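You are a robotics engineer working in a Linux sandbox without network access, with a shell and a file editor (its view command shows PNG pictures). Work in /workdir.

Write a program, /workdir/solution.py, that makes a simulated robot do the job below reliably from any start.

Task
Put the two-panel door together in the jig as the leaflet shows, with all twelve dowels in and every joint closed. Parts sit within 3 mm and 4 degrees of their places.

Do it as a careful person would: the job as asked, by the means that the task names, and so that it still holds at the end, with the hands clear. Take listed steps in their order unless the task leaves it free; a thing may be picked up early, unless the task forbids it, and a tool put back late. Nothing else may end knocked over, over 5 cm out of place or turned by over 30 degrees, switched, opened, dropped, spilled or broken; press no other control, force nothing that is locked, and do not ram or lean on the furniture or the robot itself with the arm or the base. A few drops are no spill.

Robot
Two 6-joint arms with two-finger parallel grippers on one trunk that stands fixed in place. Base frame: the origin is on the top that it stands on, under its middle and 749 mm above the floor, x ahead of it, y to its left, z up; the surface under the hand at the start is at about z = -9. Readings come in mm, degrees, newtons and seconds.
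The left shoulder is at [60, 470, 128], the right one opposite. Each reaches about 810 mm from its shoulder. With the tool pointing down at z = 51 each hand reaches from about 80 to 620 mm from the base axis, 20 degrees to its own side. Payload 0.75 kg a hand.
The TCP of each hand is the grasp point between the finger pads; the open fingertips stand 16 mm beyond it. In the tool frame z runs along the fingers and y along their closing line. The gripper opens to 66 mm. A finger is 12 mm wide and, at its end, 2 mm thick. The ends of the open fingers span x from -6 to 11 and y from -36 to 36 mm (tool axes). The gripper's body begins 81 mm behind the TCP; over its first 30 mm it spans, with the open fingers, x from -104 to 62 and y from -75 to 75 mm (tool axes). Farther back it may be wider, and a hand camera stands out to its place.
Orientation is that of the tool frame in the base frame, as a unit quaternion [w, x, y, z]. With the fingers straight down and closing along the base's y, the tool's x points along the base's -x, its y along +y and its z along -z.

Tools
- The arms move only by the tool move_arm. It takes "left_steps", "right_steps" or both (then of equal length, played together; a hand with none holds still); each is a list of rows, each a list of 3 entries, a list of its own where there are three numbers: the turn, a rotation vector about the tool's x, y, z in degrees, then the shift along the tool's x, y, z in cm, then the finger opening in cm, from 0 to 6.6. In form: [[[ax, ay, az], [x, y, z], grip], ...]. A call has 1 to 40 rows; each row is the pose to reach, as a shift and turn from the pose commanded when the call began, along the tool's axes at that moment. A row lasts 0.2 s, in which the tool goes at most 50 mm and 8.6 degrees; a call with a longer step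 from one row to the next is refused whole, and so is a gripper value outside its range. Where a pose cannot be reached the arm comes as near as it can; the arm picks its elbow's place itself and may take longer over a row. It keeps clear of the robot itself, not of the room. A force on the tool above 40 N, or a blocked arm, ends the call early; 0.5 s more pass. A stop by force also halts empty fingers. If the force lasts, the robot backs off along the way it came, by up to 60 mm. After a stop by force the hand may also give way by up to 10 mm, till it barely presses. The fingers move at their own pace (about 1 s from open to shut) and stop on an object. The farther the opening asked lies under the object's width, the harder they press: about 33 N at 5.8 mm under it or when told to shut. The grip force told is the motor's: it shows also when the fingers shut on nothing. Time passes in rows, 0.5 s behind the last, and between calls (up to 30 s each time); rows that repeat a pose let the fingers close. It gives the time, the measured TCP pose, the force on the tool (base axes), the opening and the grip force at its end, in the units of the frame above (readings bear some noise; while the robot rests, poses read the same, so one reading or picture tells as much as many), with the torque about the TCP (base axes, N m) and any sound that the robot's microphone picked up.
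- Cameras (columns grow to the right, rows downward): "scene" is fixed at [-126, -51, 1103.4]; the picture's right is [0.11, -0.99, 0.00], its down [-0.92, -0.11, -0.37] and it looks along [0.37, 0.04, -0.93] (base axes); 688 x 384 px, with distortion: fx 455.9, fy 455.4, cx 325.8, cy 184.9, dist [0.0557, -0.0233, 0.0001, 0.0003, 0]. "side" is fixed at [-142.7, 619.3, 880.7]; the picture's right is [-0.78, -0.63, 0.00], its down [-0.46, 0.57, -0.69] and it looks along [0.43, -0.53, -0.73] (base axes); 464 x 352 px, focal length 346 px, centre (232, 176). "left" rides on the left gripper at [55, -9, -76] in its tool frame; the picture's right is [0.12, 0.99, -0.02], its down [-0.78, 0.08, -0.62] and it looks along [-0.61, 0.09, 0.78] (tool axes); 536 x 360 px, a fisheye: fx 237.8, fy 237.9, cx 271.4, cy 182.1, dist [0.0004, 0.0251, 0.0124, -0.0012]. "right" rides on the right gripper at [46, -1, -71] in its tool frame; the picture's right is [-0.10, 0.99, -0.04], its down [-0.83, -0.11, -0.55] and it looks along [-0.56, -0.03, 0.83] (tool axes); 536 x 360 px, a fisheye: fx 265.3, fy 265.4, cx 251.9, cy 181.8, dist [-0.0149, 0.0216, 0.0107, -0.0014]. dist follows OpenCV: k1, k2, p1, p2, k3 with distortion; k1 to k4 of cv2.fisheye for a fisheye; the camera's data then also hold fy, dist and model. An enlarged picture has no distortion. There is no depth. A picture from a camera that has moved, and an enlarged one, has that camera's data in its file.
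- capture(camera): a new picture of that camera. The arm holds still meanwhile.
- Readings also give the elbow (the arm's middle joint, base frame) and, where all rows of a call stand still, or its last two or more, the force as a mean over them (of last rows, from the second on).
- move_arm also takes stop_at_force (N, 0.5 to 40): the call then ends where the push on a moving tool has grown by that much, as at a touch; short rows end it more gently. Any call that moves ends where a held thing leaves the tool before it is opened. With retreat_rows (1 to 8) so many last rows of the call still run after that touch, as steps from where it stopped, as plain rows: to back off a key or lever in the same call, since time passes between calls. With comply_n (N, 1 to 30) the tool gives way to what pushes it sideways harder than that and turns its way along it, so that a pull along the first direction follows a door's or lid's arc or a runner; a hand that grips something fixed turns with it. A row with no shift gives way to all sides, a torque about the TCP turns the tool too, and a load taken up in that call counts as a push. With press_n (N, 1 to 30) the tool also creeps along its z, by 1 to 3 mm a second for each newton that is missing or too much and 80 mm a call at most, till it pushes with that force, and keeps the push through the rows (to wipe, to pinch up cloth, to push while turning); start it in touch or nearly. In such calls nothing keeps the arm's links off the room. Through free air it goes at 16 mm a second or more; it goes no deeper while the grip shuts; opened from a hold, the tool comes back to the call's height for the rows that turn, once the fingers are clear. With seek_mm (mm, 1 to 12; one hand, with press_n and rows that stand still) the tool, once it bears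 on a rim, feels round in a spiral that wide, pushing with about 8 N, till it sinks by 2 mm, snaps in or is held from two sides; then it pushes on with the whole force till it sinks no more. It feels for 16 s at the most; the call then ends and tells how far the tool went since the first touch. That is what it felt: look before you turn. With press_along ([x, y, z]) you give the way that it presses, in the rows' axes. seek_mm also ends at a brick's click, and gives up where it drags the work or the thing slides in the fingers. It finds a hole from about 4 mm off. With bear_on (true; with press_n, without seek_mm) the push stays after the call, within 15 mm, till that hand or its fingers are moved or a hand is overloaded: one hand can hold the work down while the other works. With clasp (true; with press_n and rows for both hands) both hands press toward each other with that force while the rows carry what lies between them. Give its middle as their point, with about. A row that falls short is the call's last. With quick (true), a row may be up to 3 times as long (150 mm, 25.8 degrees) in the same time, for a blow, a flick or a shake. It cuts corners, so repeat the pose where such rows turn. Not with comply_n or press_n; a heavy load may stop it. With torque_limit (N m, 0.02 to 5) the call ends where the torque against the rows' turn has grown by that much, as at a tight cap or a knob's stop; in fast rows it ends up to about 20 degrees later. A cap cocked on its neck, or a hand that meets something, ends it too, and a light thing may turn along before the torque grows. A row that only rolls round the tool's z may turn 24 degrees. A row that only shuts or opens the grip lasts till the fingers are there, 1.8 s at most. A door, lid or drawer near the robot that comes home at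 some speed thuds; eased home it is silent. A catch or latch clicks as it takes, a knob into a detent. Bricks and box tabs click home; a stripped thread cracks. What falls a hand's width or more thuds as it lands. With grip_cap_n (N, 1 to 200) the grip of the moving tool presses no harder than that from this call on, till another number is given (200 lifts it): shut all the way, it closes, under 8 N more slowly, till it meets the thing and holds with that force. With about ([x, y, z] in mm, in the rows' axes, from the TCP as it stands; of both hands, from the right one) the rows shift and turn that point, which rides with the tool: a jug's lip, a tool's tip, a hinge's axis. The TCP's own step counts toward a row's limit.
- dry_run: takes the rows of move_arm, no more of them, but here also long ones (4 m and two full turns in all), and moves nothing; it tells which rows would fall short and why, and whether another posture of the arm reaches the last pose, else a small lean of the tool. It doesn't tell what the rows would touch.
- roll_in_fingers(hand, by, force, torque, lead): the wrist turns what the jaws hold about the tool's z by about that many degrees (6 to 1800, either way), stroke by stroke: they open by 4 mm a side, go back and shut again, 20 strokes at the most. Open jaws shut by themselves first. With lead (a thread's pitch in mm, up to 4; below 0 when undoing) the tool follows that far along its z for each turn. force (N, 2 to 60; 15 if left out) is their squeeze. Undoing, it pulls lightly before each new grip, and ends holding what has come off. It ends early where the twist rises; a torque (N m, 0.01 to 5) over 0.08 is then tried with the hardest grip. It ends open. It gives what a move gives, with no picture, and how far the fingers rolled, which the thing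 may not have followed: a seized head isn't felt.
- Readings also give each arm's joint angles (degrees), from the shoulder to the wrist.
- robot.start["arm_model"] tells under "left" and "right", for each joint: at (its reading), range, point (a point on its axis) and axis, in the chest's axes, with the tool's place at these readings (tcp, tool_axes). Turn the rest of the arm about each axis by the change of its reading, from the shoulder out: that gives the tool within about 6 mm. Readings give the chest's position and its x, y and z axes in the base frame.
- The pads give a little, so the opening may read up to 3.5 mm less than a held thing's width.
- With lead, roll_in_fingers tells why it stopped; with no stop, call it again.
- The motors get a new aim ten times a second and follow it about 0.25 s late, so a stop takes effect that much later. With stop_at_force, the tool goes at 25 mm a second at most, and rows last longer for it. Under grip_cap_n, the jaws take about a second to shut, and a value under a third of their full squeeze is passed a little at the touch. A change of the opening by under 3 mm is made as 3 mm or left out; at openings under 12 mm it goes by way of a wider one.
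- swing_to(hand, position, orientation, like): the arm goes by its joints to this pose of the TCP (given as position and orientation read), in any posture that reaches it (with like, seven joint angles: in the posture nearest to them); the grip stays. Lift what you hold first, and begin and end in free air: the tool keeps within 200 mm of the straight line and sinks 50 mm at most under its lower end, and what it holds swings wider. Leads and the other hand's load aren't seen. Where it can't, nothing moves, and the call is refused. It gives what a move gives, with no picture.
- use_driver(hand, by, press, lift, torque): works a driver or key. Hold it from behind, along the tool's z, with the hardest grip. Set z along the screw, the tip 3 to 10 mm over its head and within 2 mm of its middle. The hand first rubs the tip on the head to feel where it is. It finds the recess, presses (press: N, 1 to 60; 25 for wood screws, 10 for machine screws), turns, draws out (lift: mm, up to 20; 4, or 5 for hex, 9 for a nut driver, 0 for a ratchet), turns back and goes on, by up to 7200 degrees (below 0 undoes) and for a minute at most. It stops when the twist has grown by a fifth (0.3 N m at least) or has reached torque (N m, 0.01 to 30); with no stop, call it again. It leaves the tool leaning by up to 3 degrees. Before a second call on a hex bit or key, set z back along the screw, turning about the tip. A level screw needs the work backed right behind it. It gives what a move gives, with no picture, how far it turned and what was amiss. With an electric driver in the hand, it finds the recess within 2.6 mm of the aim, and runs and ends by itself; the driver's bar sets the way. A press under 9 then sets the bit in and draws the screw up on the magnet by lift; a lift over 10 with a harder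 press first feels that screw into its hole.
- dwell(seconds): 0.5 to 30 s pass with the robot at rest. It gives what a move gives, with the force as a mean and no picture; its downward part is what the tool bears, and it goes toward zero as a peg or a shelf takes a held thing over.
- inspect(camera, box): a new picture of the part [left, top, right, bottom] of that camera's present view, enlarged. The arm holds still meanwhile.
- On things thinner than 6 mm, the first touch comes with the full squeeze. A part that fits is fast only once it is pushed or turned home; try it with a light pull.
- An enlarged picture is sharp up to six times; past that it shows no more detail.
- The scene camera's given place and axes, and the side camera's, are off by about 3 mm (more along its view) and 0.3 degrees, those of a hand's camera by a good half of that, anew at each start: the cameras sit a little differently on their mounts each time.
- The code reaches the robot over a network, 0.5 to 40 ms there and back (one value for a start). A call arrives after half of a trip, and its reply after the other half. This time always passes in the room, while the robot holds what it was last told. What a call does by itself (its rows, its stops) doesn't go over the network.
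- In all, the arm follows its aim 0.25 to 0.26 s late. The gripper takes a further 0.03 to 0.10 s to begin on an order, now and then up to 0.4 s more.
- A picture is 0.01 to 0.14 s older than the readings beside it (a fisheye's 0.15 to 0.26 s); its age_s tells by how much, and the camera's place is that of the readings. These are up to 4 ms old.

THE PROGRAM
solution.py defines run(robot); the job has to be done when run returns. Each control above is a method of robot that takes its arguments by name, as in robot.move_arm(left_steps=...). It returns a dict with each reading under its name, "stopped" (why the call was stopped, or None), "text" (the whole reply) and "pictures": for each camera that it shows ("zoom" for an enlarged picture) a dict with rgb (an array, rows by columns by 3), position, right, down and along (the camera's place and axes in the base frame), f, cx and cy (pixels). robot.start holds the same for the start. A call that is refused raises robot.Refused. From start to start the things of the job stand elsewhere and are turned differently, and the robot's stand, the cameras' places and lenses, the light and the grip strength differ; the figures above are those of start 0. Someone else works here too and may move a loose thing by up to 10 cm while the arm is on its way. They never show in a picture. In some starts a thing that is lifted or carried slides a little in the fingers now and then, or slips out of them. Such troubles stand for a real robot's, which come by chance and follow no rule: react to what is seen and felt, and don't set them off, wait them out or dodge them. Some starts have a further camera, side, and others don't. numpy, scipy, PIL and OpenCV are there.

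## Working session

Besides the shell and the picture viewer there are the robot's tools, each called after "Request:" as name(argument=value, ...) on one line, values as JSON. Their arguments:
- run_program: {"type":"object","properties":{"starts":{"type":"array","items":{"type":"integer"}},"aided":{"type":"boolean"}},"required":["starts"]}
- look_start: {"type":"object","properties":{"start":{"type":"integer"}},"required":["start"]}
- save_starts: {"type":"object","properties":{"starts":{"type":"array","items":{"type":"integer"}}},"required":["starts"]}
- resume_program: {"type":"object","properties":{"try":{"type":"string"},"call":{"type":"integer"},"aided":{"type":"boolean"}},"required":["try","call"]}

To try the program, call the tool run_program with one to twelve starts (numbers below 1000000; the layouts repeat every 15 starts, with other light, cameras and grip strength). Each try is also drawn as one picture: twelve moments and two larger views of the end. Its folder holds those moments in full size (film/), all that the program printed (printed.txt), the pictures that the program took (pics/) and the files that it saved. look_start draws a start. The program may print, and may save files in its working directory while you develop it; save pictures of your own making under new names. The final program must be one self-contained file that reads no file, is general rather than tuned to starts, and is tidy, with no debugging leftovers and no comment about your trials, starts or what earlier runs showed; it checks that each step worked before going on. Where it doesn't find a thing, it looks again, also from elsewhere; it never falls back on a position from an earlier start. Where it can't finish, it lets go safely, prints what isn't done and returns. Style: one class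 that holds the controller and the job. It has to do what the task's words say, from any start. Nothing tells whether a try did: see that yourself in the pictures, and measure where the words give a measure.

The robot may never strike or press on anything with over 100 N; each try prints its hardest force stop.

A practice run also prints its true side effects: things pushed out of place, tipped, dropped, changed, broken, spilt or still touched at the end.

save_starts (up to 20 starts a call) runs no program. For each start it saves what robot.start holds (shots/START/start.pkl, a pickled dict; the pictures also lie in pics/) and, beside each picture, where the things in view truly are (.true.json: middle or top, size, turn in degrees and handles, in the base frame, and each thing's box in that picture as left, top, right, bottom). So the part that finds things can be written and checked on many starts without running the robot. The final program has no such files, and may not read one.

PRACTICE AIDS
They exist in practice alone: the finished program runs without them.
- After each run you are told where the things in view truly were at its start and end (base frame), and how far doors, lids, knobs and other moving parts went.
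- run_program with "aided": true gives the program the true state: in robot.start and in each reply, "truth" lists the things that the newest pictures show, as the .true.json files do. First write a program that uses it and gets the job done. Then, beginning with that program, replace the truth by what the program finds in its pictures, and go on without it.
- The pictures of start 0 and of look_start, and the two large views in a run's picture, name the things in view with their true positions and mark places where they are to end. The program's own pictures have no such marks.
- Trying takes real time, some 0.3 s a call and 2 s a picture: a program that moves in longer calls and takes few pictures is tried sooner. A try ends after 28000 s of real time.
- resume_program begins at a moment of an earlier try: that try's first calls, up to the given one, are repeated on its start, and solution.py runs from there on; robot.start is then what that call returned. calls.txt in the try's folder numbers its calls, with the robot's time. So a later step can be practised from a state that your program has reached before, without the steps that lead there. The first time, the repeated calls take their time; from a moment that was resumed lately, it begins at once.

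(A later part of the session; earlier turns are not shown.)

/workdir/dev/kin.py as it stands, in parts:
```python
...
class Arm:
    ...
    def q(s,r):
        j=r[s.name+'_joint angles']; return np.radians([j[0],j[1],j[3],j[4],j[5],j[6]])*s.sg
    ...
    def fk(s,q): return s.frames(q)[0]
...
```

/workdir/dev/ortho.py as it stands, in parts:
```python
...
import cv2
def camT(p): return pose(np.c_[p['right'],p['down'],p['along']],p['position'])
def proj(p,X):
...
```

View /tmp/a.png

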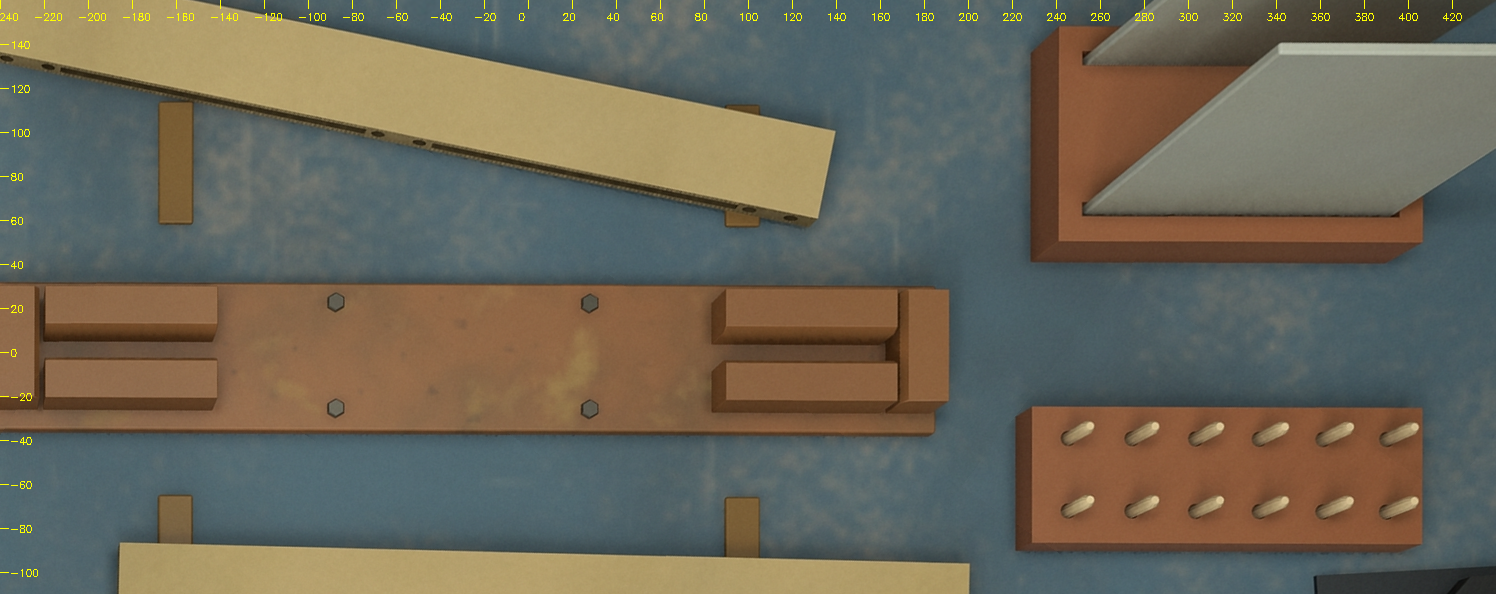

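View /tmp/b.png

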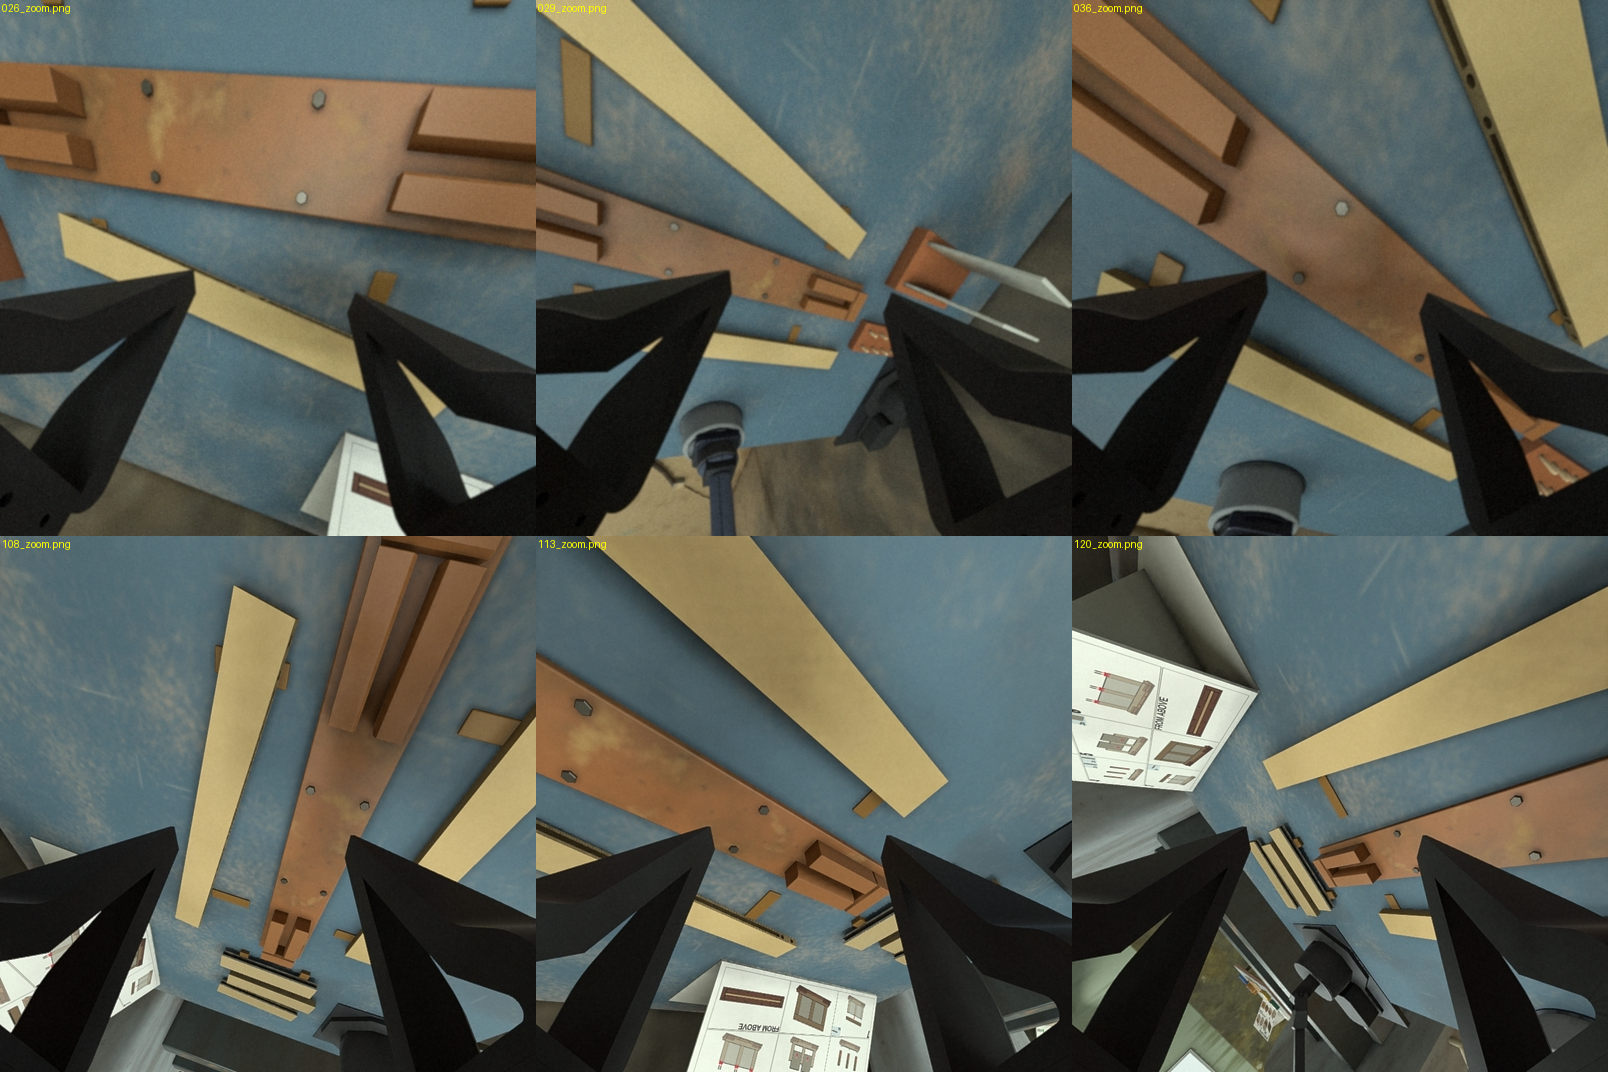

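```bash
cd /workdir; mkdir -p src; cat > src/a_geom.py <<'E'
"""Dry-fits the two-panel door in its jig: stile, six dowels, three rails, two panels, six dowels, stile.

Lengths are in mm and angles in radians. A pose is a 4 x 4 matrix; a twist is (shift, rotation vector).
"""
import itertools
from types import SimpleNamespace as Rec

import cv2
import numpy as np
from scipy.spatial import ConvexHull
from scipy.spatial.transform import Rotation

DEG = np.pi / 180
EX, EY, EZ = np.eye(3)
DOWN = np.diag([-1.0, 1.0, -1.0])


# ---------------------------------------------------------------- poses

def turn(vector):
    return cv2.Rodrigues(np.asarray(vector, float))[0]


def rx(angle):
    return turn(EX * angle)


def ry(angle):
    return turn(EY * angle)


def rz(angle):
    return turn(EZ * angle)


def pose(rotation=None, position=(0, 0, 0)):
    out = np.eye(4)
    if rotation is not None:
        out[:3, :3] = rotation
    out[:3, 3] = position
    return out


def shift(x=0.0, y=0.0, z=0.0):
    return pose(None, (x, y, z))


def inv(frame):
    return pose(frame[:3, :3].T, -frame[:3, :3].T @ frame[:3, 3])


def apply(frame, points):
    return np.asarray(points, float) @ frame[:3, :3].T + frame[:3, 3]


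def twisted(frame, twist):
    return frame @ pose(turn(twist[3:]), twist[:3])


def twist_between(start, end):
    step = inv(start) @ end
    return np.r_[step[:3, 3], Rotation.from_matrix(step[:3, :3]).as_rotvec()]


def unit(vector):
    return vector / np.maximum(np.linalg.norm(vector, axis=-1, keepdims=True), 1e-9)


def cross_matrix(v):
    return np.array([[0, -v[2], v[1]], [v[2], 0, -v[0]], [-v[1], v[0], 0.0]])


def spread(mm, degrees):
    """Standard deviations of a twist."""
    return np.r_[np.ones(3) * mm, np.ones(3) * np.asarray(degrees) * DEG]


def node(frame):
    """A pose that pictures may correct."""
    return Rec(T=np.array(frame, float))


def chained(chain):
    out = np.eye(4)
    for link in chain:
        out = out @ link.T
    return out


E
cat > src/c_vision.py <<'E'
# ---------------------------------------------------------------- fitting outlines to pictures

def camera_pose(picture):
    axes = np.c_[picture["right"], picture["down"], picture["along"]]
    return pose(Rotation.from_matrix(axes).as_matrix(), picture["position"])


def make_view(picture, chain, things, screens=()):
    """A picture with its camera's chain of poses, the (shape, chain) pairs in it and what else hides them."""
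    image = cv2.GaussianBlur(np.asarray(picture["rgb"], np.float32), (0, 0), 0.7)
    image *= 110.0 / max(np.percentile(image[::6, ::6].mean(axis=2), 70), 25.0)
    grain = np.median(np.linalg.norm(image[::4, 2::4] - image[::4, :-2:4], axis=2))
    return Rec(image=image, f=picture["f"], centre=np.array([picture["cx"], picture["cy"]]) - 0.5, chain=list(chain),
               things=list(things), screens=list(screens), floor=max(2.0, 0.6 * grain), nearness=None)


def project(view, points):
    local = apply(inv(chained(view.chain)), points)
    depth = np.maximum(local[..., 2:], 1e-3)
    return local[..., :2] / depth * view.f + view.centre, local[..., 2]


def colours(view, pixels):
    flat = np.asarray(pixels, np.float32).reshape(len(pixels), -1, 2)
    got = cv2.remap(view.image, flat[..., 0], flat[..., 1], cv2.INTER_LINEAR, borderMode=cv2.BORDER_REPLICATE)
    return got.reshape(np.shape(pixels)[:-1] + (3,))


def in_frame(view, pixels, depth, border=4):
    size = np.array(view.image.shape[1::-1])
    return (depth > 15) & (pixels > border).all(axis=-1) & (pixels < size - 1 - border).all(axis=-1)


def blocked(eye, points, bodies):
    """Which points a convex solid of the (shape, chain) pairs hides from the eye."""
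    out = np.zeros(len(points), bool)
    if not len(points):
        return out
    for shape, chain in bodies:
        back = inv(chained(chain))
        start = apply(back, eye)
        rays = apply(back, points) - start
        lengths = np.linalg.norm(rays, axis=1)
        for solid in shape.solids:
            along = np.clip(rays @ (solid.middle - start) / lengths ** 2, 0, 1)
            close = np.linalg.norm(start + rays * along[:, None] - solid.middle, axis=1) < solid.radius
            which = np.flatnonzero(close & ~out)
            if not len(which):
                continue
            rate = rays[which] @ solid.planes[:, :3].T
            rate[np.abs(rate) < 1e-9] = 1e-9
            at = -(solid.planes[:, :3] @ start + solid.planes[:, 3] + 0.15) / rate
            enter = np.where(rate < 0, at, 0).max(axis=1).clip(0)
            leave = np.where(rate > 0, at, 1).min(axis=1).clip(max=1)
            out[which] = leave > enter
    return out


def seen(view, points):
    pixels, depth = project(view, points)
    return in_frame(view, pixels, depth) & ~blocked(chained(view.chain)[:3, 3], points, view.things + view.screens)


def outline(view, shape, chain, pitch):
    """Points of a shape's edges that show in a view, with their directions, in the shape's frame."""
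    frame = chained(chain)
    eye = chained(view.chain)[:3, 3]
    local_eye = apply(inv(frame), eye)
    sight = unit(local_eye - shape.edges[:, 0])
    facing = np.einsum("nj,nkj->nk", sight, shape.edges[:, 2:]).max(axis=1) > 0.1
    points, ways, lines = [shape.edges[facing, 0]], [shape.edges[facing, 1]], [shape.lines[facing]]
    for number, rod in enumerate(shape.rods):
        rod_points, rod_ways, rod_lines = rod_outline(rod, local_eye)
        points.append(rod_points)
        ways.append(rod_ways)
        lines.append(rod_lines + 1000 + 20 * number)
    points, ways, lines = np.concatenate(points), np.concatenate(ways), np.concatenate(lines)
    pixels, depth = project(view, apply(frame, points))
    keep = np.flatnonzero(in_frame(view, pixels, depth))
    cells = (pixels[keep] // pitch).astype(np.int64)
    keep = keep[np.unique((lines[keep] * 1000 + cells[:, 0]) * 1000 + cells[:, 1], return_index=True)[1]]
    keep = keep[~blocked(eye, apply(frame, points[keep]), view.things + view.screens)]
    return Rec(view=view, shape=shape, chain=chain, points=points[keep], ways=ways[keep], lines=lines[keep])


def locate(trace):
    frame = chained(trace.chain)
    trace.world = apply(frame, trace.points)
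    trace.pixels, trace.depth = project(trace.view, trace.world)


def pixel_jacobian(trace, nodes):
    """How a trace's pixels move with a twist of each node: points x 2 x (6 a node)."""
    view = trace.view
    axes = chained(view.chain)[:3, :3]
    flat = (trace.pixels - view.centre) / view.f
    by_world = (axes.T[None, :2] - flat[:, :, None] * axes.T[None, 2:]) * (view.f / trace.depth)[:, None, None]
    out = np.zeros((len(flat), 2, 6 * len(nodes)))
    for sign, chain in ((1, trace.chain), (-1, view.chain)):
        frame = np.eye(4)
        for link in chain:
            frame = frame @ link.T
            for k, free in enumerate(nodes):
                if free is link:
                    by_shift = sign * by_world @ frame[:3, :3]
                    out[:, :, 6 * k:6 * k + 3] += by_shift
                    out[:, :, 6 * k + 3:6 * k + 6] += np.cross(apply(inv(frame), trace.world)[:, None], by_shift)
    return out


def traces_of(views, nodes, pitch, only=None):
    traces = []
    for view in views:
        for shape, chain in view.things:
            moves = any(sum(link is free for link in chain + view.chain) == 1 for free in nodes) or not nodes
            if not moves or (only is not None and not any(chain[-1] is link for link in only)):
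                continue
            trace = outline(view, shape, chain, pitch)
            if len(trace.points):
                locate(trace)
                ahead = project(view, apply(chained(chain), trace.points + 0.2 * trace.ways))[0]
                trace.along = unit(ahead - trace.pixels)
                trace.normal = trace.along[:, ::-1] * [1, -1]
                traces.append(trace)
    return traces


def find_edges(trace, reach):
    """Looks across each outline point for up to four steps in colour."""
    steps = np.arange(-int(reach) - 2, int(reach) + 3)
    spots = (trace.pixels[:, None, None] + trace.normal[:, None, None] * steps[None, :, None, None]
             + trace.along[:, None, None] * np.array([-1.3, 0, 1.3])[None, None, :, None])
    profile = colours(trace.view, spots).mean(axis=2)
    slope = np.linalg.norm(profile[:, 2:] - profile[:, :-2], axis=2) / 2
    before, here, after = slope[:, :-2], slope[:, 1:-1], slope[:, 2:]
    peaks = np.where((here > before) & (here >= after) & (here > trace.view.floor), here, 0)
    offsets = steps[2:-2] + 0.5 * (before - after) / np.minimum(before - 2 * here + after, -1e-6)
    best = np.argsort(-peaks, axis=1)[:, :4]
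    strength = np.take_along_axis(peaks, best, axis=1)
    trace.trust = strength ** 2 / (strength ** 2 + (3 * trace.view.floor) ** 2)
    offsets = np.where(strength > 0, np.take_along_axis(offsets, best, axis=1), 0)
    trace.found = (trace.pixels * trace.normal).sum(axis=1)[:, None] + offsets


def match_edges(trace, width):
    """Gives each outline point its likeliest edge, the distance to it and a weight."""
    gaps = trace.found - (trace.pixels * trace.normal).sum(axis=1)[:, None]
    weights = trace.trust / (1 + (gaps / width) ** 2) ** 2
    pick = weights.argmax(axis=1)[:, None]
    trace.gap = np.take_along_axis(gaps, pick, axis=1)[:, 0]
    trace.weight = np.take_along_axis(weights, pick, axis=1)[:, 0]


def fit(views, free, reaches=(8, 4, 2), only=None, pitch=8):
    """Moves nodes till the outlines lie on the pictures' edges.

    free lists (node, spread or covariance[, expected pose]). Gives the traces and what the pictures alone tell.
    """
    nodes = [entry[0] for entry in free]
    means = [entry[2] if len(entry) > 2 else entry[0].T.copy() for entry in free]
    size = 6 * len(nodes)
    prior = np.zeros((size, size))
    for k, entry in enumerate(free):
        doubt = np.diag(np.maximum(entry[1], 1e-6) ** 2) if np.ndim(entry[1]) == 1 else entry[1]
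        prior[6 * k:6 * k + 6, 6 * k:6 * k + 6] = np.linalg.inv(doubt)
    traces, info, pull = [], np.zeros((size, size)), np.zeros(size)
    for reach in reaches:
        traces = traces_of(views, nodes, pitch, only)
        for trace in traces:
            find_edges(trace, reach)
            trace.rows = np.einsum("ni,nij->nj", trace.normal, pixel_jacobian(trace, nodes))
            counts = np.unique(trace.lines, return_inverse=True, return_counts=True)
            trace.share = 1 / (0.35 ** 2 + 0.2 ** 2 * counts[2][counts[1]])
        for width in np.maximum(np.array([0.8, 0.6, 0.45, 0.35]) * reach, 1.0):
            info, pull = np.zeros((size, size)), np.zeros(size)
            for trace in traces:
                locate(trace)
                match_edges(trace, width)
                weighted = trace.rows.T * (trace.weight * trace.share / max(width / 1.5, 1) ** 2)
                info += weighted @ trace.rows
                pull += weighted @ trace.gap
            back = np.concatenate([twist_between(link.T, mean) for link, mean in zip(nodes, means)])
            step = np.linalg.solve(info + prior, pull + prior @ back)
            pull -= info @ step
            for k, link in enumerate(nodes):
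                link.T = twisted(link.T, step[6 * k:6 * k + 6])
    for trace in traces:
        locate(trace)
        match_edges(trace, 1.5)
    return Rec(traces=traces, info=info, pull=pull, doubt=np.linalg.inv(info + prior))


def support(traces, link=None):
    """The share of outline points that lie on an edge, and their number."""
    hits = [(np.abs(t.gap) < 1.3) & (t.weight > 0.05) for t in traces if link is None or t.chain[-1] is link]
    hits = np.concatenate(hits) if hits else np.zeros(0)
    return hits.sum() / max(len(hits), 1), int(hits.sum())


def edge_nearness(view):
    """For eight directions, each pixel's distance to the next edge that runs that way."""
    if view.nearness is None:
        smooth = cv2.GaussianBlur(view.image, (0, 0), 0.8)
        gx, gy = (cv2.Sobel(smooth, cv2.CV_32F, a, 1 - a) / 8 for a in (1, 0))
        xx, yy, xy = (gx * gx).sum(axis=2), (gy * gy).sum(axis=2), (gx * gy).sum(axis=2)
        angle = 0.5 * np.arctan2(2 * xy, xx - yy)
        size = np.sqrt(xx + yy) * 16
        edges = cv2.Canny((size * np.cos(angle)).astype(np.int16), (size * np.sin(angle)).astype(np.int16),
                          24 * view.floor, 56 * view.floor, L2gradient=True) > 0
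        view.nearness = np.stack([
            cv2.distanceTransform(np.uint8(~(edges & (np.abs(np.sin(angle - k * np.pi / 8)) < 0.36))), cv2.DIST_L2, 3)
            for k in range(8)])
    return view.nearness


def search(views, link, twists, width, only=None):
    """Tries many twists of one node and keeps the one whose outlines lie nearest to edges."""
    scores = np.zeros(len(twists))
    twists = np.asarray(twists, np.float32)
    for trace in traces_of(views, [link], 14, only):
        nearness = edge_nearness(trace.view)
        bins = np.round(np.arctan2(trace.normal[:, 1], trace.normal[:, 0]) / (np.pi / 8)).astype(int) % 8
        rates = pixel_jacobian(trace, [link]).astype(np.float32)
        for k, (pixel, rate) in enumerate(zip(trace.pixels.astype(np.float32), rates)):
            u, v = (pixel[:, None] + 0.5 + rate @ twists.T).astype(int)
            inside = (u >= 0) & (v >= 0) & (u < nearness.shape[2]) & (v < nearness.shape[1])
            scores += np.where(inside, 1 / (1 + (nearness[bins[k], v * inside, u * inside] / width) ** 2), 0.25)
    if scores.any():
        link.T = twisted(link.T, twists[scores.argmax()].astype(float))


def twist_grid(spans, counts):
    axes = [np.linspace(-span, span, count) if count > 1 else [0.0] for span, count in zip(spans, counts)]
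    grid = np.array(list(itertools.product(*axes)))
    return grid[np.argsort((grid ** 2 / np.maximum(spans, 1e-9) ** 2).sum(axis=1))]


E
cat > src/b_shapes.py <<'E'
# ---------------------------------------------------------------- shapes

def solid(corners):
    corners = np.asarray(corners, float)
    middle = (corners.min(axis=0) + corners.max(axis=0)) / 2
    planes = np.unique(ConvexHull(corners).equations.round(5), axis=0)
    return Rec(corners=corners, planes=planes, middle=middle, radius=np.linalg.norm(corners - middle, axis=1).max())


def block(low, high):
    return solid(list(itertools.product(*zip(low, high))))


def line(start, end, face, other=None):
    """Points along an edge, each with the edge's direction and the normals of the faces that meet there."""
    start, end = np.array(start, float), np.array(end, float)
    length = np.linalg.norm(end - start)
    count = max(int(length / 2), 2)
    out = np.zeros((count, 4, 3))
    out[:, 0] = start + (end - start) * ((np.arange(count) + 0.75) / (count + 0.5))[:, None]
    out[:, 1:] = (end - start) / length, face, face if other is None else other
    return out


def block_edges(low, high):
    bounds, out = np.array([low, high], float), []
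    for axis in range(3):
        a, b = (axis + 1) % 3, (axis + 2) % 3
        for i, j in itertools.product((0, 1), repeat=2):
            ends = bounds.copy()
            ends[:, a], ends[:, b] = bounds[i, a], bounds[j, b]
            out.append(line(*ends, np.eye(3)[a] * (2 * i - 1), np.eye(3)[b] * (2 * j - 1)))
    return out


def hull_edges(body):
    """The edges of a convex solid."""
    on = np.abs(body.corners @ body.planes[:, :3].T + body.planes[:, 3]) < 0.01
    out = []
    for i, j in itertools.combinations(range(len(on)), 2):
        shared = np.flatnonzero(on[i] & on[j])
        if len(shared) == 2:
            out.append(line(body.corners[i], body.corners[j], *body.planes[shared, :3]))
    return out


def ring(centre, radius, up=1):
    """A hole's rim in a face across z, as four arcs."""
    angles = (np.arange(24) - 2.5) * np.pi / 12
    out = np.zeros((24, 4, 3))
    out[:, 0] = np.c_[np.cos(angles), np.sin(angles), 0 * angles] * radius + centre
    out[:, 1] = np.c_[-np.sin(angles), np.cos(angles), 0 * angles]
    out[:, 2:] = EZ * up
    return list(out.reshape(4, 6, 4, 3))


def rod_outline(rod, eye):
    """The silhouette of a dowel that stands along z: its two sides and its chamfered ends."""
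    sight = eye - rod.middle
    toward = unit(sight * [1, 1, 0])
    side = np.cross(EZ, toward)
    heights = np.linspace(-1, 1, 21)[:, None] * (rod.half - rod.taper - 0.5) * EZ
    points = [rod.middle + heights + sign * side * rod.radius for sign in (-1, 1)]
    ways = [np.tile(EZ, (21, 1))] * 2
    angles = np.linspace(-0.9, 0.9, 7)[:, None]
    for end in (-1, 1):
        slope = (sight[2] * end - rod.half) / max(np.linalg.norm(sight[:2]), 1e-6)
        outward = -toward * np.sign(slope)
        tip_shows = abs(slope) * (rod.radius - rod.tip) < rod.taper
        radius, height = (rod.tip, rod.half) if tip_shows else (rod.radius, rod.half - rod.taper)
        points.append(rod.middle + end * height * EZ + radius * (np.cos(angles) * outward + np.sin(angles) * side))
        ways.append(np.cos(angles) * side - np.sin(angles) * outward)
    return np.concatenate(points), np.concatenate(ways), np.repeat(np.arange(4), [21, 21, 7, 7])


def make_shape(solids, edges=(), rods=()):
    edges = list(edges)
    return Rec(solids=solids, rods=list(rods), edges=np.concatenate(edges) if edges else np.zeros((0, 4, 3)),
               lines=np.repeat(np.arange(len(edges)), [len(edge) for edge in edges]).astype(np.int64))


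E
cat > dev/geo.py <<'E'
G=dict(SL=200,ST=6,SW=21,RL=90,h0=10,h1=169,h2=189,hr=3.1,gw=2.75,g0=16,g1=163,
 JL=221.5,JW=34,JH=6,c0=120,c1=200,ci=6.4,co=26.4,ch=24,cc=2,cz=4,s0=201,s1=221,sw=26.4,sh=24,
 BL=92,BW=32,BH=22,dp=30,dq=17,dr=3,dh=17.5,dt=2,dtip=1.8,dz=22.5,KL=85.5,KW=48,KH=24,PW=72.5,PT=2.5,PH=94)
def shapes(s,G=G):
    g=Rec(**{k:v*s for k,v in G.items()}); out={}
    lo,hi=(-g.SL,-g.ST,-g.SW),(g.SL,g.ST,g.SW)
    out['stile0']=make_shape([block(lo,hi)],block_edges(lo,hi))
    e=block_edges(lo,hi)
    for sx in(-1,1):
        for h in (g.h0,g.h1,g.h2): e+=ring((sx*h,0,g.SW),g.hr)
        for sy in (-1,1): e.append(line((sx*g.g0,sy*g.gw,g.SW),(sx*g.g1,sy*g.gw,g.SW),EZ))
        for x in (g.g0,g.g1): e.append(line((sx*x,-g.gw,g.SW),(sx*x,g.gw,g.SW),EZ))
    out['stile']=make_shape([block(lo,hi)],e)
    lo,hi=(-g.SW,-g.ST,-g.RL),(g.SW,g.ST,g.RL)
    e=block_edges(lo,hi)
    for sx in(-1,1):
        for sz in(-1,1): e+=ring((sx*g.h0,0,sz*g.RL),g.hr,sz)
    out['rail']=make_shape([block(lo,hi)],e)
    so=[block((-g.JL,-g.JW,0),(g.JL,g.JW,g.JH))]
    for sx in(-1,1):
        for sy in(-1,1):
            so.append(solid([(sx*x,sy*y,z) for x in(g.c0,g.c1) for y,z in[(g.ci,g.JH),(g.co,g.JH),(g.co,g.ch),(g.ci+g.cc,g.ch),(g.ci,g.ch-g.cz)]]))
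        so.append(solid([(sx*x,y,z) for y in(-g.sw,g.sw) for x,z in[(g.s0,g.JH),(g.s1,g.JH),(g.s1,g.sh),(g.s0+g.cc,g.sh),(g.s0,g.sh-g.cz)]]))
    out['jig']=make_shape(so,[e for b in so for e in hull_edges(b)])
    lo,hi=(-g.BL,-g.BW,0),(g.BL,g.BW,g.BH)
    rods=[Rec(middle=np.array([(i-2.5)*g.dp,j*g.dq,g.dz]),half=g.dh,radius=g.dr,tip=g.dtip,taper=g.dt) for i in range(6) for j in(-1,1)]
    out['block']=make_shape([block(lo,hi)],block_edges(lo,hi),rods)
    lo,hi=(-g.KL,-g.KW,0),(g.KL,g.KW,g.KH)
    out['rack']=make_shape([block(lo,hi)],block_edges(lo,hi))
    lo,hi=(-g.PW,-g.PT,-g.PH),(g.PW,g.PT,g.PH)
    out['panel']=make_shape([block(lo,hi)],block_edges(lo,hi))
    return out
def hand_shape(gap):
    so=[]
    for sy in(-1,1):
        so.append(solid([(x,sy*(gap/2+y),z) for z,xs,ys in [(18,(-8,9),(-2,5)),(-55,(-24,30),(-2,38)),(-81,(-24,30),(-2,38))] for x in xs for y in ys]))
    return make_shape(so)
def draw(view,traces,k=1):
    im=cv2.resize(view.image.clip(0,255).astype(np.uint8),None,fx=k,fy=k,interpolation=cv2.INTER_CUBIC)[...,::-1].copy()
    for t in traces:
        if t.view is view:
            for p,g,w in zip(t.pixels,t.gap,t.weight):
                cv2.circle(im,tuple((((p+.5)*k-.5)*16).round().astype(int)),16,(0,255,0) if abs(g)<1.3 and w>.05 else (0,0,255),-1,cv2.LINE_AA,4)
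    return im
E
cat > dev/lib.py <<'E'
import glob,pickle,time,sys
for _f in sorted(glob.glob('/workdir/src/*.py')): exec(compile(open(_f).read(),_f,'exec'))
np.set_printoptions(precision=2,suppress=True,linewidth=200)
E
cat > src/d_survey.py <<'E'
# ---------------------------------------------------------------- finding things on the table

def find_slabs(view, height, size, region, yaws, count, pale):
    """Rectangles that are warmer in colour than the table, as (score, x, y, yaw) of their long side.

    region is (x from, x to, y from, y to); pale weighs lightness in, for bare wood.
    """
    cell = 2.0
    middle = np.array([region[0] + region[1], region[2] + region[3]]) / 2
    half = int((np.hypot(region[1] - region[0], region[3] - region[2]) / 2 + size[0] / 2 + 20) / cell)
    grid = np.stack(np.meshgrid(*[np.arange(-half, half + 1) * cell] * 2), axis=-1) + middle
    pixels = project(view, np.dstack([grid, np.full(grid.shape[:2], height)]))[0]
    red, green, blue = np.log(colours(view, pixels) + 12).transpose(2, 0, 1)
    warmth = (red - blue) * (1 - pale / 2) + pale * green
    found = []
    for yaw in yaws:
        upright = cv2.getRotationMatrix2D((half, half), yaw / DEG, 1)
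        turned = cv2.warpAffine(warmth, upright, warmth.shape, borderMode=cv2.BORDER_REPLICATE)
        for factor in (0.97, 1.0, 1.03):
            long, wide = (int(round(side * factor / 2 / cell)) for side in size)
            strip, cap = cv2.blur(turned, (long | 1, 3)), cv2.blur(turned, (3, 2 * wide - 3))
            sides = [np.roll(strip, (-s * (wide - 2), e * (long // 2)), (0, 1))
                     - np.roll(strip, (-s * (wide + 2), e * (long // 2)), (0, 1)) for s in (-1, 1) for e in (-1, 1)]
            sides += [np.roll(cap, -s * (long - 3), 1) - np.roll(cap, -s * (long + 3), 1) for s in (-1, 1)]
            score = np.sqrt(np.clip(sides, 0, 1)).mean(axis=0) ** 2
            peaks = np.argwhere((score == cv2.dilate(score, np.ones((15, 15)))) & (score > 0.1))
            places = (peaks[:, ::-1] - half) * cell @ rz(yaw)[:2, :2].T + middle
            found += [(score[tuple(peak)], x, y, yaw) for peak, (x, y) in zip(peaks, places)
                      if region[0] <= x <= region[1] and region[2] <= y <= region[3]]
    kept = []
    for slab in sorted(found, reverse=True):
        apart = [np.abs(rz(-other[3])[:2, :2] @ (np.array(slab[1:3]) - other[1:3])) / size for other in kept]
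        if len(kept) < count and all(gap.max() > 0.85 for gap in apart):
            kept.append(slab)
    return kept


E
cat > dev/t1.py <<'E'
exec(open('/workdir/dev/lib.py').read()); exec(open('/workdir/dev/geo.py').read())
for st in (4,7,9):
    D=pickle.load(open(f'runs/005_start{st}/log.pkl','rb')); L=D['log']
    P=[l['pic'] for l in L if l['kind']=='pic' and l['cam']=='scene']
    eye=node(camera_pose(P[0])); v=make_view(P[0],[eye],[]); t=time.time()
    print(st,v.floor)
    print('jig',np.array(find_slabs(v,3,(425,66),(220,400,-100,100),np.arange(78,103,1.5)*DEG,2,0)))
    print('stile',np.array(find_slabs(v,10,(384,40),(80,520,-170,170),np.arange(60,121,1.5)*DEG,3,1)))
    print('rail',np.array(find_slabs(v,15,(173,40),(180,450,150,560),np.arange(-36,37,3)*DEG,4,1)))
    print('block',np.array(find_slabs(v,14,(180,64),(130,380,-480,-220),np.arange(75,106,3)*DEG,2,0)))
    print(time.time()-t)
E
python3 dev/t1.py
```

```text
4 2.0
jig [[  0.69 285.61  31.32   1.52]
 [  0.16 388.   -50.     1.57]]
stile [[  0.8  171.92   4.06   1.49]
 [  0.73 407.12  52.05   1.31]
 [  0.2  276.52 163.45   1.52]]
rail [[  0.69 307.68 323.59  -0.1 ]
 [  0.57 292.49 389.54  -0.1 ]
 [  0.47 317.35 452.64  -0.21]
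 [  0.19 244.46 186.66   0.21]]
block [[   0.78  209.37 -303.55    1.52]
 [   0.28  340.98 -314.45    1.52]]
1.2672219276428223
7 2.0
jig [[  0.52 313.17 -54.24   1.52]
 [  0.16 224.    36.     1.57]]
stile [[  0.69 235.92   2.32   1.6 ]
 [  0.68 426.89 -48.68   1.78]
 [  0.19 305.24  61.81   1.52]]
rail [[  0.95 328.47 306.23  -0.05]
 [  0.92 334.64 389.67  -0.21]
 [  0.91 326.96 241.47   0.05]
 [  0.18 329.63 341.81   0.42]]
block [[   0.63  234.93 -389.      1.52]
 [   0.22  368.43 -402.01    1.52]]
1.2537038326263428
9 2.7237966
jig [[  0.63 323.88   1.83   1.7 ]
 [  0.14 397.19  88.73   1.73]]
stile [[  0.85 184.68  33.23   1.7 ]
 [  0.82 404.16  37.35   1.81]
 [  0.24 335.8  -11.43   1.7 ]]
rail [[  0.88 279.   425.     0.  ]
 [  0.84 273.15 341.4    0.31]
 [  0.8  306.48 276.75   0.37]
 [  0.21 236.41 192.89  -0.05]]
block [[   0.64  308.91 -346.34    1.68]]
1.145092248916626
```

```bash
cd /workdir; cat > dev/t2.py <<'E'
exec(open('/workdir/dev/lib.py').read()); exec(open('/workdir/dev/geo.py').read())
sys.path.insert(0,'dev'); import kin
def build(st,s,tz):
    D=pickle.load(open(f'runs/005_start{st}/log.pkl','rb')); L=D['log']; S=shapes(s)
    P=[l['pic'] for l in L if l['kind']=='pic' and l['cam']=='scene']
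    eye=node(camera_pose(P[0])); v=make_view(P[0],[eye],[])
    things=[]
    def add(k,T): n=node(T); n.kind=k; things.append((S[k],[n]))
    _,x,y,a=find_slabs(v,tz+6,(425,66),(220,400,-100,100),np.arange(78,103,1.5)*DEG,1,0)[0]; add('jig',pose(rz(a),(x,y,tz)))
    for _,x,y,a in find_slabs(v,tz+14,(384,40),(80,520,-170,170),np.arange(60,121,1.5)*DEG,2,1): add('stile0',pose(rz(a)@rx(-np.pi/2),(x,y,tz+8.5)))
    for _,x,y,a in find_slabs(v,tz+19,(173,40),(180,450,150,560),np.arange(-36,37,3)*DEG,3,1): add('rail',pose(rz(a+np.pi/2)@rx(np.pi/2),(x,y,tz+13.5)))
    _,x,y,a=find_slabs(v,tz+15,(180,64),(130,380,-480,-220),np.arange(75,106,3)*DEG,1,0)[0]; add('block',pose(rz(a),(x,y,tz)))
    sv=[make_view(p,[eye],things) for p in P]
    for sh,ch in things:
        fit(sv[:1],[(ch[0],spread(3,1))],(3,2))
    fit(sv[1:],[(ch[0],spread(2,1)) for _,ch in things],(6,4,2))
    hv=[]; hs=hand_shape(66); prev={}
    for l in L:
        if l['kind']=='move': mv=l
        if l['kind']=='pic' and l['cam']!='scene':
            h=l['cam']; a=kin.Arm(h,D['start']); q=a.q(l['r']); Tr=a.fk(q); C=camera_pose(l['pic'])
            n=node(C); v=make_view(l['pic'],[n],things,[(hs,[n,node(inv(C)@Tr)])])
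            v.h=h; v.q=q; v.C=C; v.mv=mv; v.r=l['r']
            search([v],n,twist_grid(spread(0,[10,10,8]),[1,1,1,25,25,9]),4)
            search([v],n,twist_grid(spread([10,10,10],[3,3,1.5]),[3,3,5,9,9,3]),2.5)
            r=fit([v],[(n,spread(20,5))],(5,3,2)); v.sup=support(r.traces); hv.append(v)
    return D,things,sv,hv,eye
if __name__=='__main__':
    t=time.time(); D,things,sv,hv,eye=build(4,.965,-2); print(time.time()-t)
    print([round(v.sup[0],2).item() for v in hv])
    good=[v for v in hv if v.sup[0]>.5]
    r=fit(good+sv[1:],[(ch[0],spread(3,3)) for _,ch in things[1:]]+[(v.chain[0],spread(20,5)) for v in good]+[(eye,spread(4,.5))],(3,2)); print(time.time()-t)
    print([round(support([t for t in r.traces if t.view is v])[0],2).item() for v in good+sv[1:]])
    for _,ch in things: print(ch[0].kind,ch[0].T[:3,3],Rotation.from_matrix(ch[0].T[:3,:3]).as_euler('ZYX',degrees=True))
    cv2.imwrite('/tmp/a.png',np.hstack([draw(v,r.traces) for v in (good[0],good[4],good[31])]))
E
python3 dev/t2.py
```

```text
12.47879695892334
[0.66, 0.79, 0.6, 0.71, 0.62, 0.81, 0.81, 0.73, 0.75, 0.89, 0.63, 0.79, 0.82, 0.64, 0.75, 0.66, 0.73, 0.8, 0.72, 0.83, 0.79, 0.64, 0.81, 0.63, 0.59, 0.57, 0.77, 0.62, 0.76, 0.67, 0.52, 0.73, 0.76, 0.71, 0.69, 0.84, 0.77, 0.8, 0.96, 0.82, 0.76, 0.79, 0.66, 0.72, 0.82, 0.81, 0.76, 0.93, 0.73, 0.64, 0.64, 0.56, 0.59, 0.72, 0.83, 0.81, 0.77, 0.83, 0.83, 0.81]
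14.961625576019287
[0.7, 0.89, 0.64, 0.83, 0.72, 0.84, 0.84, 0.79, 0.84, 0.93, 0.66, 0.83, 0.77, 0.73, 0.83, 0.75, 0.76, 0.82, 0.73, 0.89, 0.8, 0.75, 0.93, 0.78, 0.67, 0.68, 0.82, 0.7, 0.82, 0.7, 0.65, 0.84, 0.68, 0.84, 0.84, 0.8, 0.85, 0.87, 0.93, 0.84, 0.88, 0.89, 0.75, 0.75, 0.89, 0.84, 0.89, 0.94, 0.81, 0.77, 0.68, 0.72, 0.6, 0.74, 0.87, 0.88, 0.82, 0.8, 0.89, 0.86, 0.78, 0.88, 0.83, 0.58, 0.71, 0.79, 0.9, 0.36, 0.85, 0.88, 0.75]
jig [285.82  32.07  -1.86] [86.83 -0.31  2.8 ]
stile0 [172.94   4.17   7.51] [ 85.66  -0.08 -86.84]
stile0 [407.12  51.94  -0.32] [ 75.29   0.77 -90.12]
rail [307.58 321.95  11.37] [84.55  3.31 91.62]
rail [295.03 388.18  10.77] [82.9  -1.07 91.89]
rail [317.35 450.89  10.04] [79.48 -2.21 91.79]
block [ 211.51 -309.07   -5.43] [86.8   0.2   1.17]
```

View /tmp/a.png

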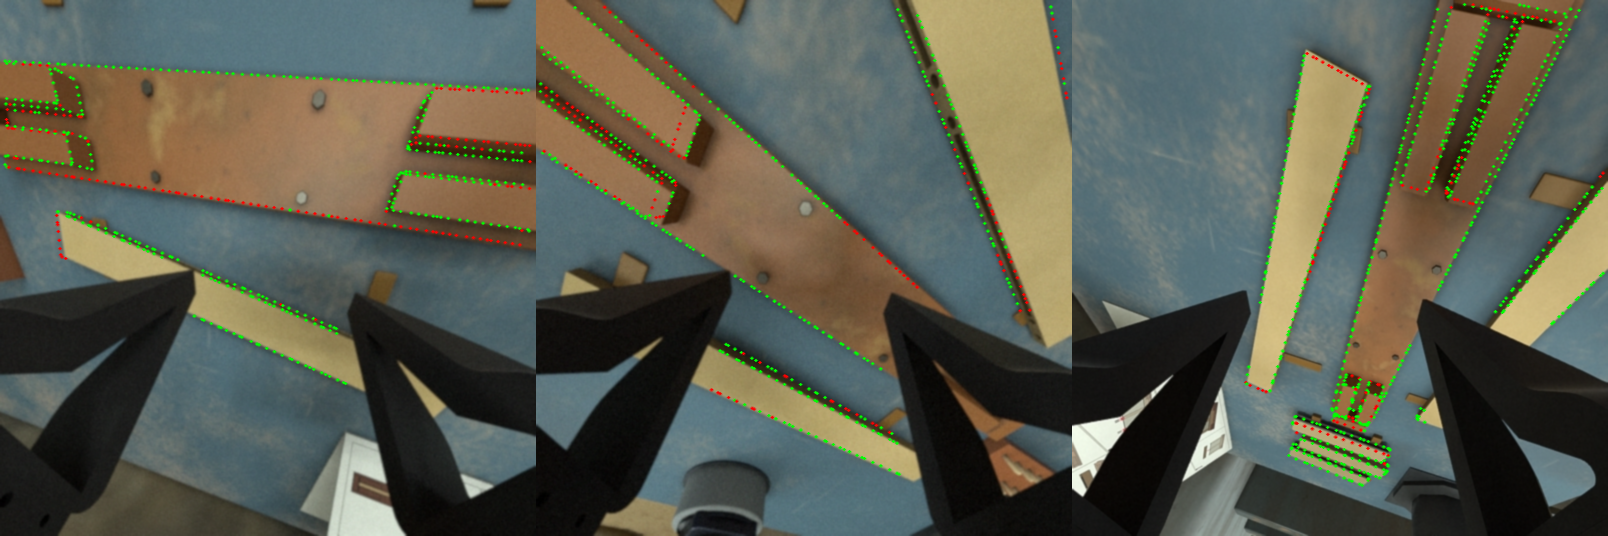

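```bash
cd /workdir; cat > dev/ba.py <<'E'
from scipy.spatial import cKDTree
def allpts(shape,eye):
    return np.concatenate([shape.edges[:,0]]+[rod_outline(r,eye)[0] for r in shape.rods])
def geo_fit(views,free,S,s,G,keys,reaches,sig=1.5,shapes=None):
    nodes=[f[0] for f in free]; n=6*len(nodes); m=len(keys)+2
    pr=np.r_[np.concatenate([1/np.maximum(f[1],1e-6)**2 for f in free]),np.ones(m)/sig**2]
    for reach in reaches:
        new=shapes(s,G)
        for k in S: S[k].__dict__.update(new[k].__dict__); S[k].name=k
        Sp=[shapes(s,{**G,k:G[k]+1e-3}) for k in keys]; Sm=[shapes(s,{**G,k:G[k]-1e-3}) for k in keys]
        tr=traces_of(views,nodes,6); Js=[]
        for t in tr:
            find_edges(t,reach)
            J=np.zeros((len(t.points),n+m)); J[:,:n]=np.einsum('ni,nij->nj',t.normal,pixel_jacobian(t,nodes))
            tmp=node(np.eye(4)); ch=t.chain; t.chain=ch+[tmp]; Jl=np.einsum('ni,nij->nj',t.normal,pixel_jacobian(t,[tmp]))[:,:3]; t.chain=ch
            eye=apply(inv(chained(ch)),chained(t.view.chain)[:3,3]); A=allpts(t.shape,eye); idx=cKDTree(A).query(t.points)[1]
            for j in range(m-2):
                B=allpts(Sp[j][t.shape.name],eye); sg=1
                if len(B)!=len(A) or abs(B-A).max()>.1: B=allpts(Sm[j][t.shape.name],eye); sg=-1
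                if len(B)!=len(A) or abs(B-A).max()>.1: continue
                J[:,n+j]=(Jl*(B-A)[idx]).sum(1)*1e3*sg
            J[:,-2:]=t.normal
            c=np.unique(t.lines,return_inverse=True,return_counts=True); t.share=1/(.35**2+.2**2*c[2][c[1]])
            Js.append(J)
        J=np.concatenate(Js); gaps0=np.concatenate([t.found-(t.pixels*t.normal).sum(1)[:,None] for t in tr]); trust=np.concatenate([t.trust for t in tr]); share=np.concatenate([t.share for t in tr])
        x=np.zeros(n+m)
        for w in np.maximum(np.array([.8,.6,.45,.35,.3])*reach,.8):
            g=gaps0-(J@x)[:,None]; W=trust/(1+(g/w)**2)**2; p=W.argmax(1); i=np.arange(len(p)); W=W[i,p]*share
            H=(J.T*W)@J+np.diag(pr); x=np.linalg.solve(H,(J.T*W)@gaps0[i,p])
        g=g[i,p]
        for k,nd in enumerate(nodes): nd.T=twisted(nd.T,x[6*k:6*k+6])
        for j,k in enumerate(keys): G[k]+=x[n+j]
        for v in views: v.centre=v.centre+x[-2:]
        geo_fit.c=getattr(geo_fit,'c',0)+x[-2:]
    sd=np.sqrt(np.diag(np.linalg.inv(H)))[n:]
    new=shapes(s,G)
    for k in S: S[k].__dict__.update(new[k].__dict__)
    print('inl %.3f med %.3f'%((abs(g)<1).mean(),np.median(abs(g))),' '.join('%s=%.2f(%.2f)'%(k,G[k],e) for k,e in zip(keys,sd)),'c',geo_fit.c)
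E
python3 - <<'E'
s=open('/workdir/dev/t2.py').read()
s=s[:s.index("if __name__")]
s=s.replace("spread(3,1))],(3,2)","flat(ch[0],3))],(3,2)").replace("(ch[0],spread(2,1)) for","(ch[0],flat(ch[0],2)) for").replace("return D,things,sv,hv,eye","return D,things,sv,hv,eye,S")
s+='''
def flat(n,m,z=0.01,t=0.01):
    if n.kind in('jig','block','rack'): return spread([m,m,z],[t,t,1])
    return spread([m,z,m],[t,1,t])
exec(open('/workdir/dev/ba.py').read())
if __name__=='__main__':
  for k in G: G[k]+=0.0123+.001*len(k)
  G['ch']=G['sh']=27.1; G['c0']=120.07
  for st,s,tz in((4,.965,-2),(7,.937,-1),(9,.933,-4)):
    t=time.time(); D,things,sv,hv,eye,S=build(st,s,tz)
    keys='ST SW RL JL JW JH c0 c1 ci co ch cc cz s0 s1 sw sh BL BW BH dp dq dz'.split()
    geo_fit.c=0
    for rep in range(2):
        good=[v for v in hv if v.sup[0]>(.6,.75)[rep]]
        free=[(ch[0],flat(ch[0],3,*((1,1) if ch[0].kind!='block' else (.01,.01)))) for _,ch in things[1:]]+[(v.chain[0],spread(20,5)) for v in good]+[(eye,spread(4,.5))]
        geo_fit(good+sv,free,S,s,G,keys,(7,5,4,3,2),shapes=shapes)
        for v in hv:
            n=v.chain[0]
            search([v],n,twist_grid(spread([6,6,6],[2,2,1]),[3,3,3,9,9,3]),2)
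            r=fit([v],[(n,spread(20,5))],(5,3,2,2)); v.sup=support(r.traces); v.doubt=r.doubt
    print(np.sort([v.sup[0] for v in hv])[::6])
    for _,ch in things: print(ch[0].kind,ch[0].T[:3,3],Rotation.from_matrix(ch[0].T[:3,:3]).as_euler('ZYX',degrees=True))
    pickle.dump([dict(h=v.h,q=v.q,C=v.C,T=v.chain[0].T,mv=v.mv,r=v.r,doubt=v.doubt,sup=v.sup) for v in hv],open(f'/tmp/cal{st}.pkl','wb'))
    if st==4:
        sel=[hv[0],hv[4],hv[31]]; r=fit(sel,[(v.chain[0],spread(20,5)) for v in sel],(2,))
        cv2.imwrite('/tmp/a.png',np.hstack([draw(v,r.traces) for v in sel]))
    del D,hv,sv,good
'''
open('/workdir/dev/t2.py','w').write(s)
E
time python3 dev/t2.py
```

```text
inl 0.891 med 0.170 ST=5.79(0.02) SW=21.07(0.01) RL=89.88(0.04) JL=224.55(0.05) JW=34.56(0.02) JH=7.50(0.09) c0=118.20(0.02) c1=197.88(0.03) ci=6.37(0.02) co=25.92(0.01) ch=29.39(0.09) cc=2.03(0.02) cz=4.87(0.07) s0=200.76(0.03) s1=221.75(0.04) sw=25.95(0.02) sh=29.86(0.09) BL=91.72(0.06) BW=32.05(0.03) BH=17.68(0.10) dp=30.04(0.02) dq=16.97(0.02) dz=22.56(0.10) c [0.07 0.06]
inl 0.890 med 0.170 ST=5.79(0.02) SW=21.08(0.01) RL=89.88(0.04) JL=224.55(0.05) JW=34.56(0.02) JH=7.48(0.09) c0=118.20(0.02) c1=197.88(0.03) ci=6.37(0.02) co=25.92(0.01) ch=29.38(0.09) cc=2.03(0.02) cz=4.86(0.07) s0=200.76(0.03) s1=221.74(0.04) sw=25.95(0.02) sh=29.84(0.09) BL=91.73(0.06) BW=32.05(0.03) BH=17.70(0.10) dp=30.03(0.02) dq=16.98(0.02) dz=22.54(0.10) c [0.07 0.06]
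[0.79 0.84 0.86 0.88 0.89 0.91 0.92 0.93 0.95 0.95]
jig [286.18  32.11  -2.  ] [86.77 -0.01  0.  ]
stile0 [173.36   2.35   6.92] [ 85.58   0.02 -89.72]
stile0 [406.96  50.32   5.21] [ 75.36   0.53 -91.23]
rail [308.09 320.36  11.36] [84.26 -1.32 90.02]
rail [295.27 386.27  11.63] [82.86 -0.74 90.08]
rail [317.68 448.96  11.11] [79.43 -1.75 90.11]
block [ 211.82 -309.36   -2.  ] [86.77  0.07 -0.04]
inl 0.890 med 0.160 ST=5.69(0.03) SW=21.09(0.01) RL=90.17(0.04) JL=224.56(0.05) JW=34.56(0.02) JH=7.03(0.09) c0=118.15(0.03) c1=197.87(0.04) ci=6.39(0.02) co=25.95(0.02) ch=29.02(0.09) cc=1.89(0.02) cz=8.57(0.09) s0=200.93(0.04) s1=221.80(0.05) sw=25.93(0.02) sh=29.39(0.10) BL=91.82(0.08) BW=31.98(0.04) BH=17.71(0.10) dp=29.93(0.04) dq=17.01(0.03) dz=22.29(0.11) c [ 0.11 -0.13]
inl 0.891 med 0.160 ST=5.68(0.02) SW=21.09(0.01) RL=90.17(0.04) JL=224.56(0.05) JW=34.56(0.02) JH=7.02(0.09) c0=118.15(0.03) c1=197.87(0.04) ci=6.38(0.02) co=25.95(0.02) ch=29.00(0.09) cc=1.89(0.02) cz=8.58(0.09) s0=200.92(0.04) s1=221.80(0.05) sw=25.93(0.02) sh=29.37(0.10) BL=91.80(0.08) BW=31.97(0.04) BH=17.71(0.10) dp=29.92(0.04) dq=17.01(0.03) dz=22.30(0.11) c [ 0.11 -0.13]
[0.82 0.86 0.88 0.89 0.9  0.91 0.92 0.93 0.94 0.95]
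jig [312.98 -49.73  -0.99] [86.31  0.04 -0.  ]
stile0 [236.23   3.66   7.42] [ 91.03   0.03 -89.9 ]
stile0 [426.01 -47.75   5.9 ] [102.54  -0.54 -90.75]
rail [328.25 306.61  11.44] [87.01 -1.8  90.15]
rail [333.81 389.9   11.13] [76.98 -2.62 90.23]
rail [327.23 241.16  11.57] [93.19 -1.86 90.1 ]
block [ 235.97 -389.78   -1.01] [86.3   0.05 -0.03]
inl 0.880 med 0.159 ST=5.73(0.02) SW=21.04(0.01) RL=89.77(0.05) JL=224.46(0.04) JW=34.48(0.02) JH=7.21(0.10) c0=118.16(0.02) c1=197.81(0.03) ci=6.26(0.02) co=25.91(0.01) ch=29.10(0.09) cc=2.11(0.02) cz=5.75(0.08) s0=200.75(0.03) s1=221.79(0.04) sw=25.94(0.02) sh=29.52(0.09) BL=91.21(0.07) BW=32.00(0.03) BH=17.58(0.09) dp=30.02(0.03) dq=17.01(0.02) dz=22.68(0.11) c [0.07 0.03]
inl 0.881 med 0.157 ST=5.73(0.02) SW=21.04(0.01) RL=89.78(0.05) JL=224.48(0.04) JW=34.48(0.02) JH=7.14(0.10) c0=118.16(0.02) c1=197.81(0.03) ci=6.26(0.02) co=25.91(0.01) ch=29.03(0.09) cc=2.11(0.02) cz=5.71(0.08) s0=200.74(0.03) s1=221.80(0.04) sw=25.94(0.02) sh=29.47(0.09) BL=91.21(0.07) BW=31.99(0.03) BH=17.60(0.09) dp=30.00(0.03) dq=17.01(0.02) dz=22.66(0.11) c [0.08 0.02]
[0.83 0.86 0.88 0.88 0.89 0.9  0.91 0.93 0.94 0.95]
jig [323.91   1.24  -4.  ] [96.84 -0.   -0.  ]
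stile0 [184.74  34.02   3.27] [ 97.5    0.07 -94.18]
stile0 [404.62  37.64   4.04] [103.83  -0.01 -90.6 ]
rail [279.14 425.04   9.05] [91.17 -1.74 90.08]
rail [274.73 340.92   9.04] [108.36  -1.57  90.08]
rail [307.53 277.63   9.14] [111.41  -1.3   90.04]
block [ 310.18 -346.98   -4.05] [96.79  0.12 -0.05]
real	2m43.798s
user	3m8.170s
sys	0m9.547s
```

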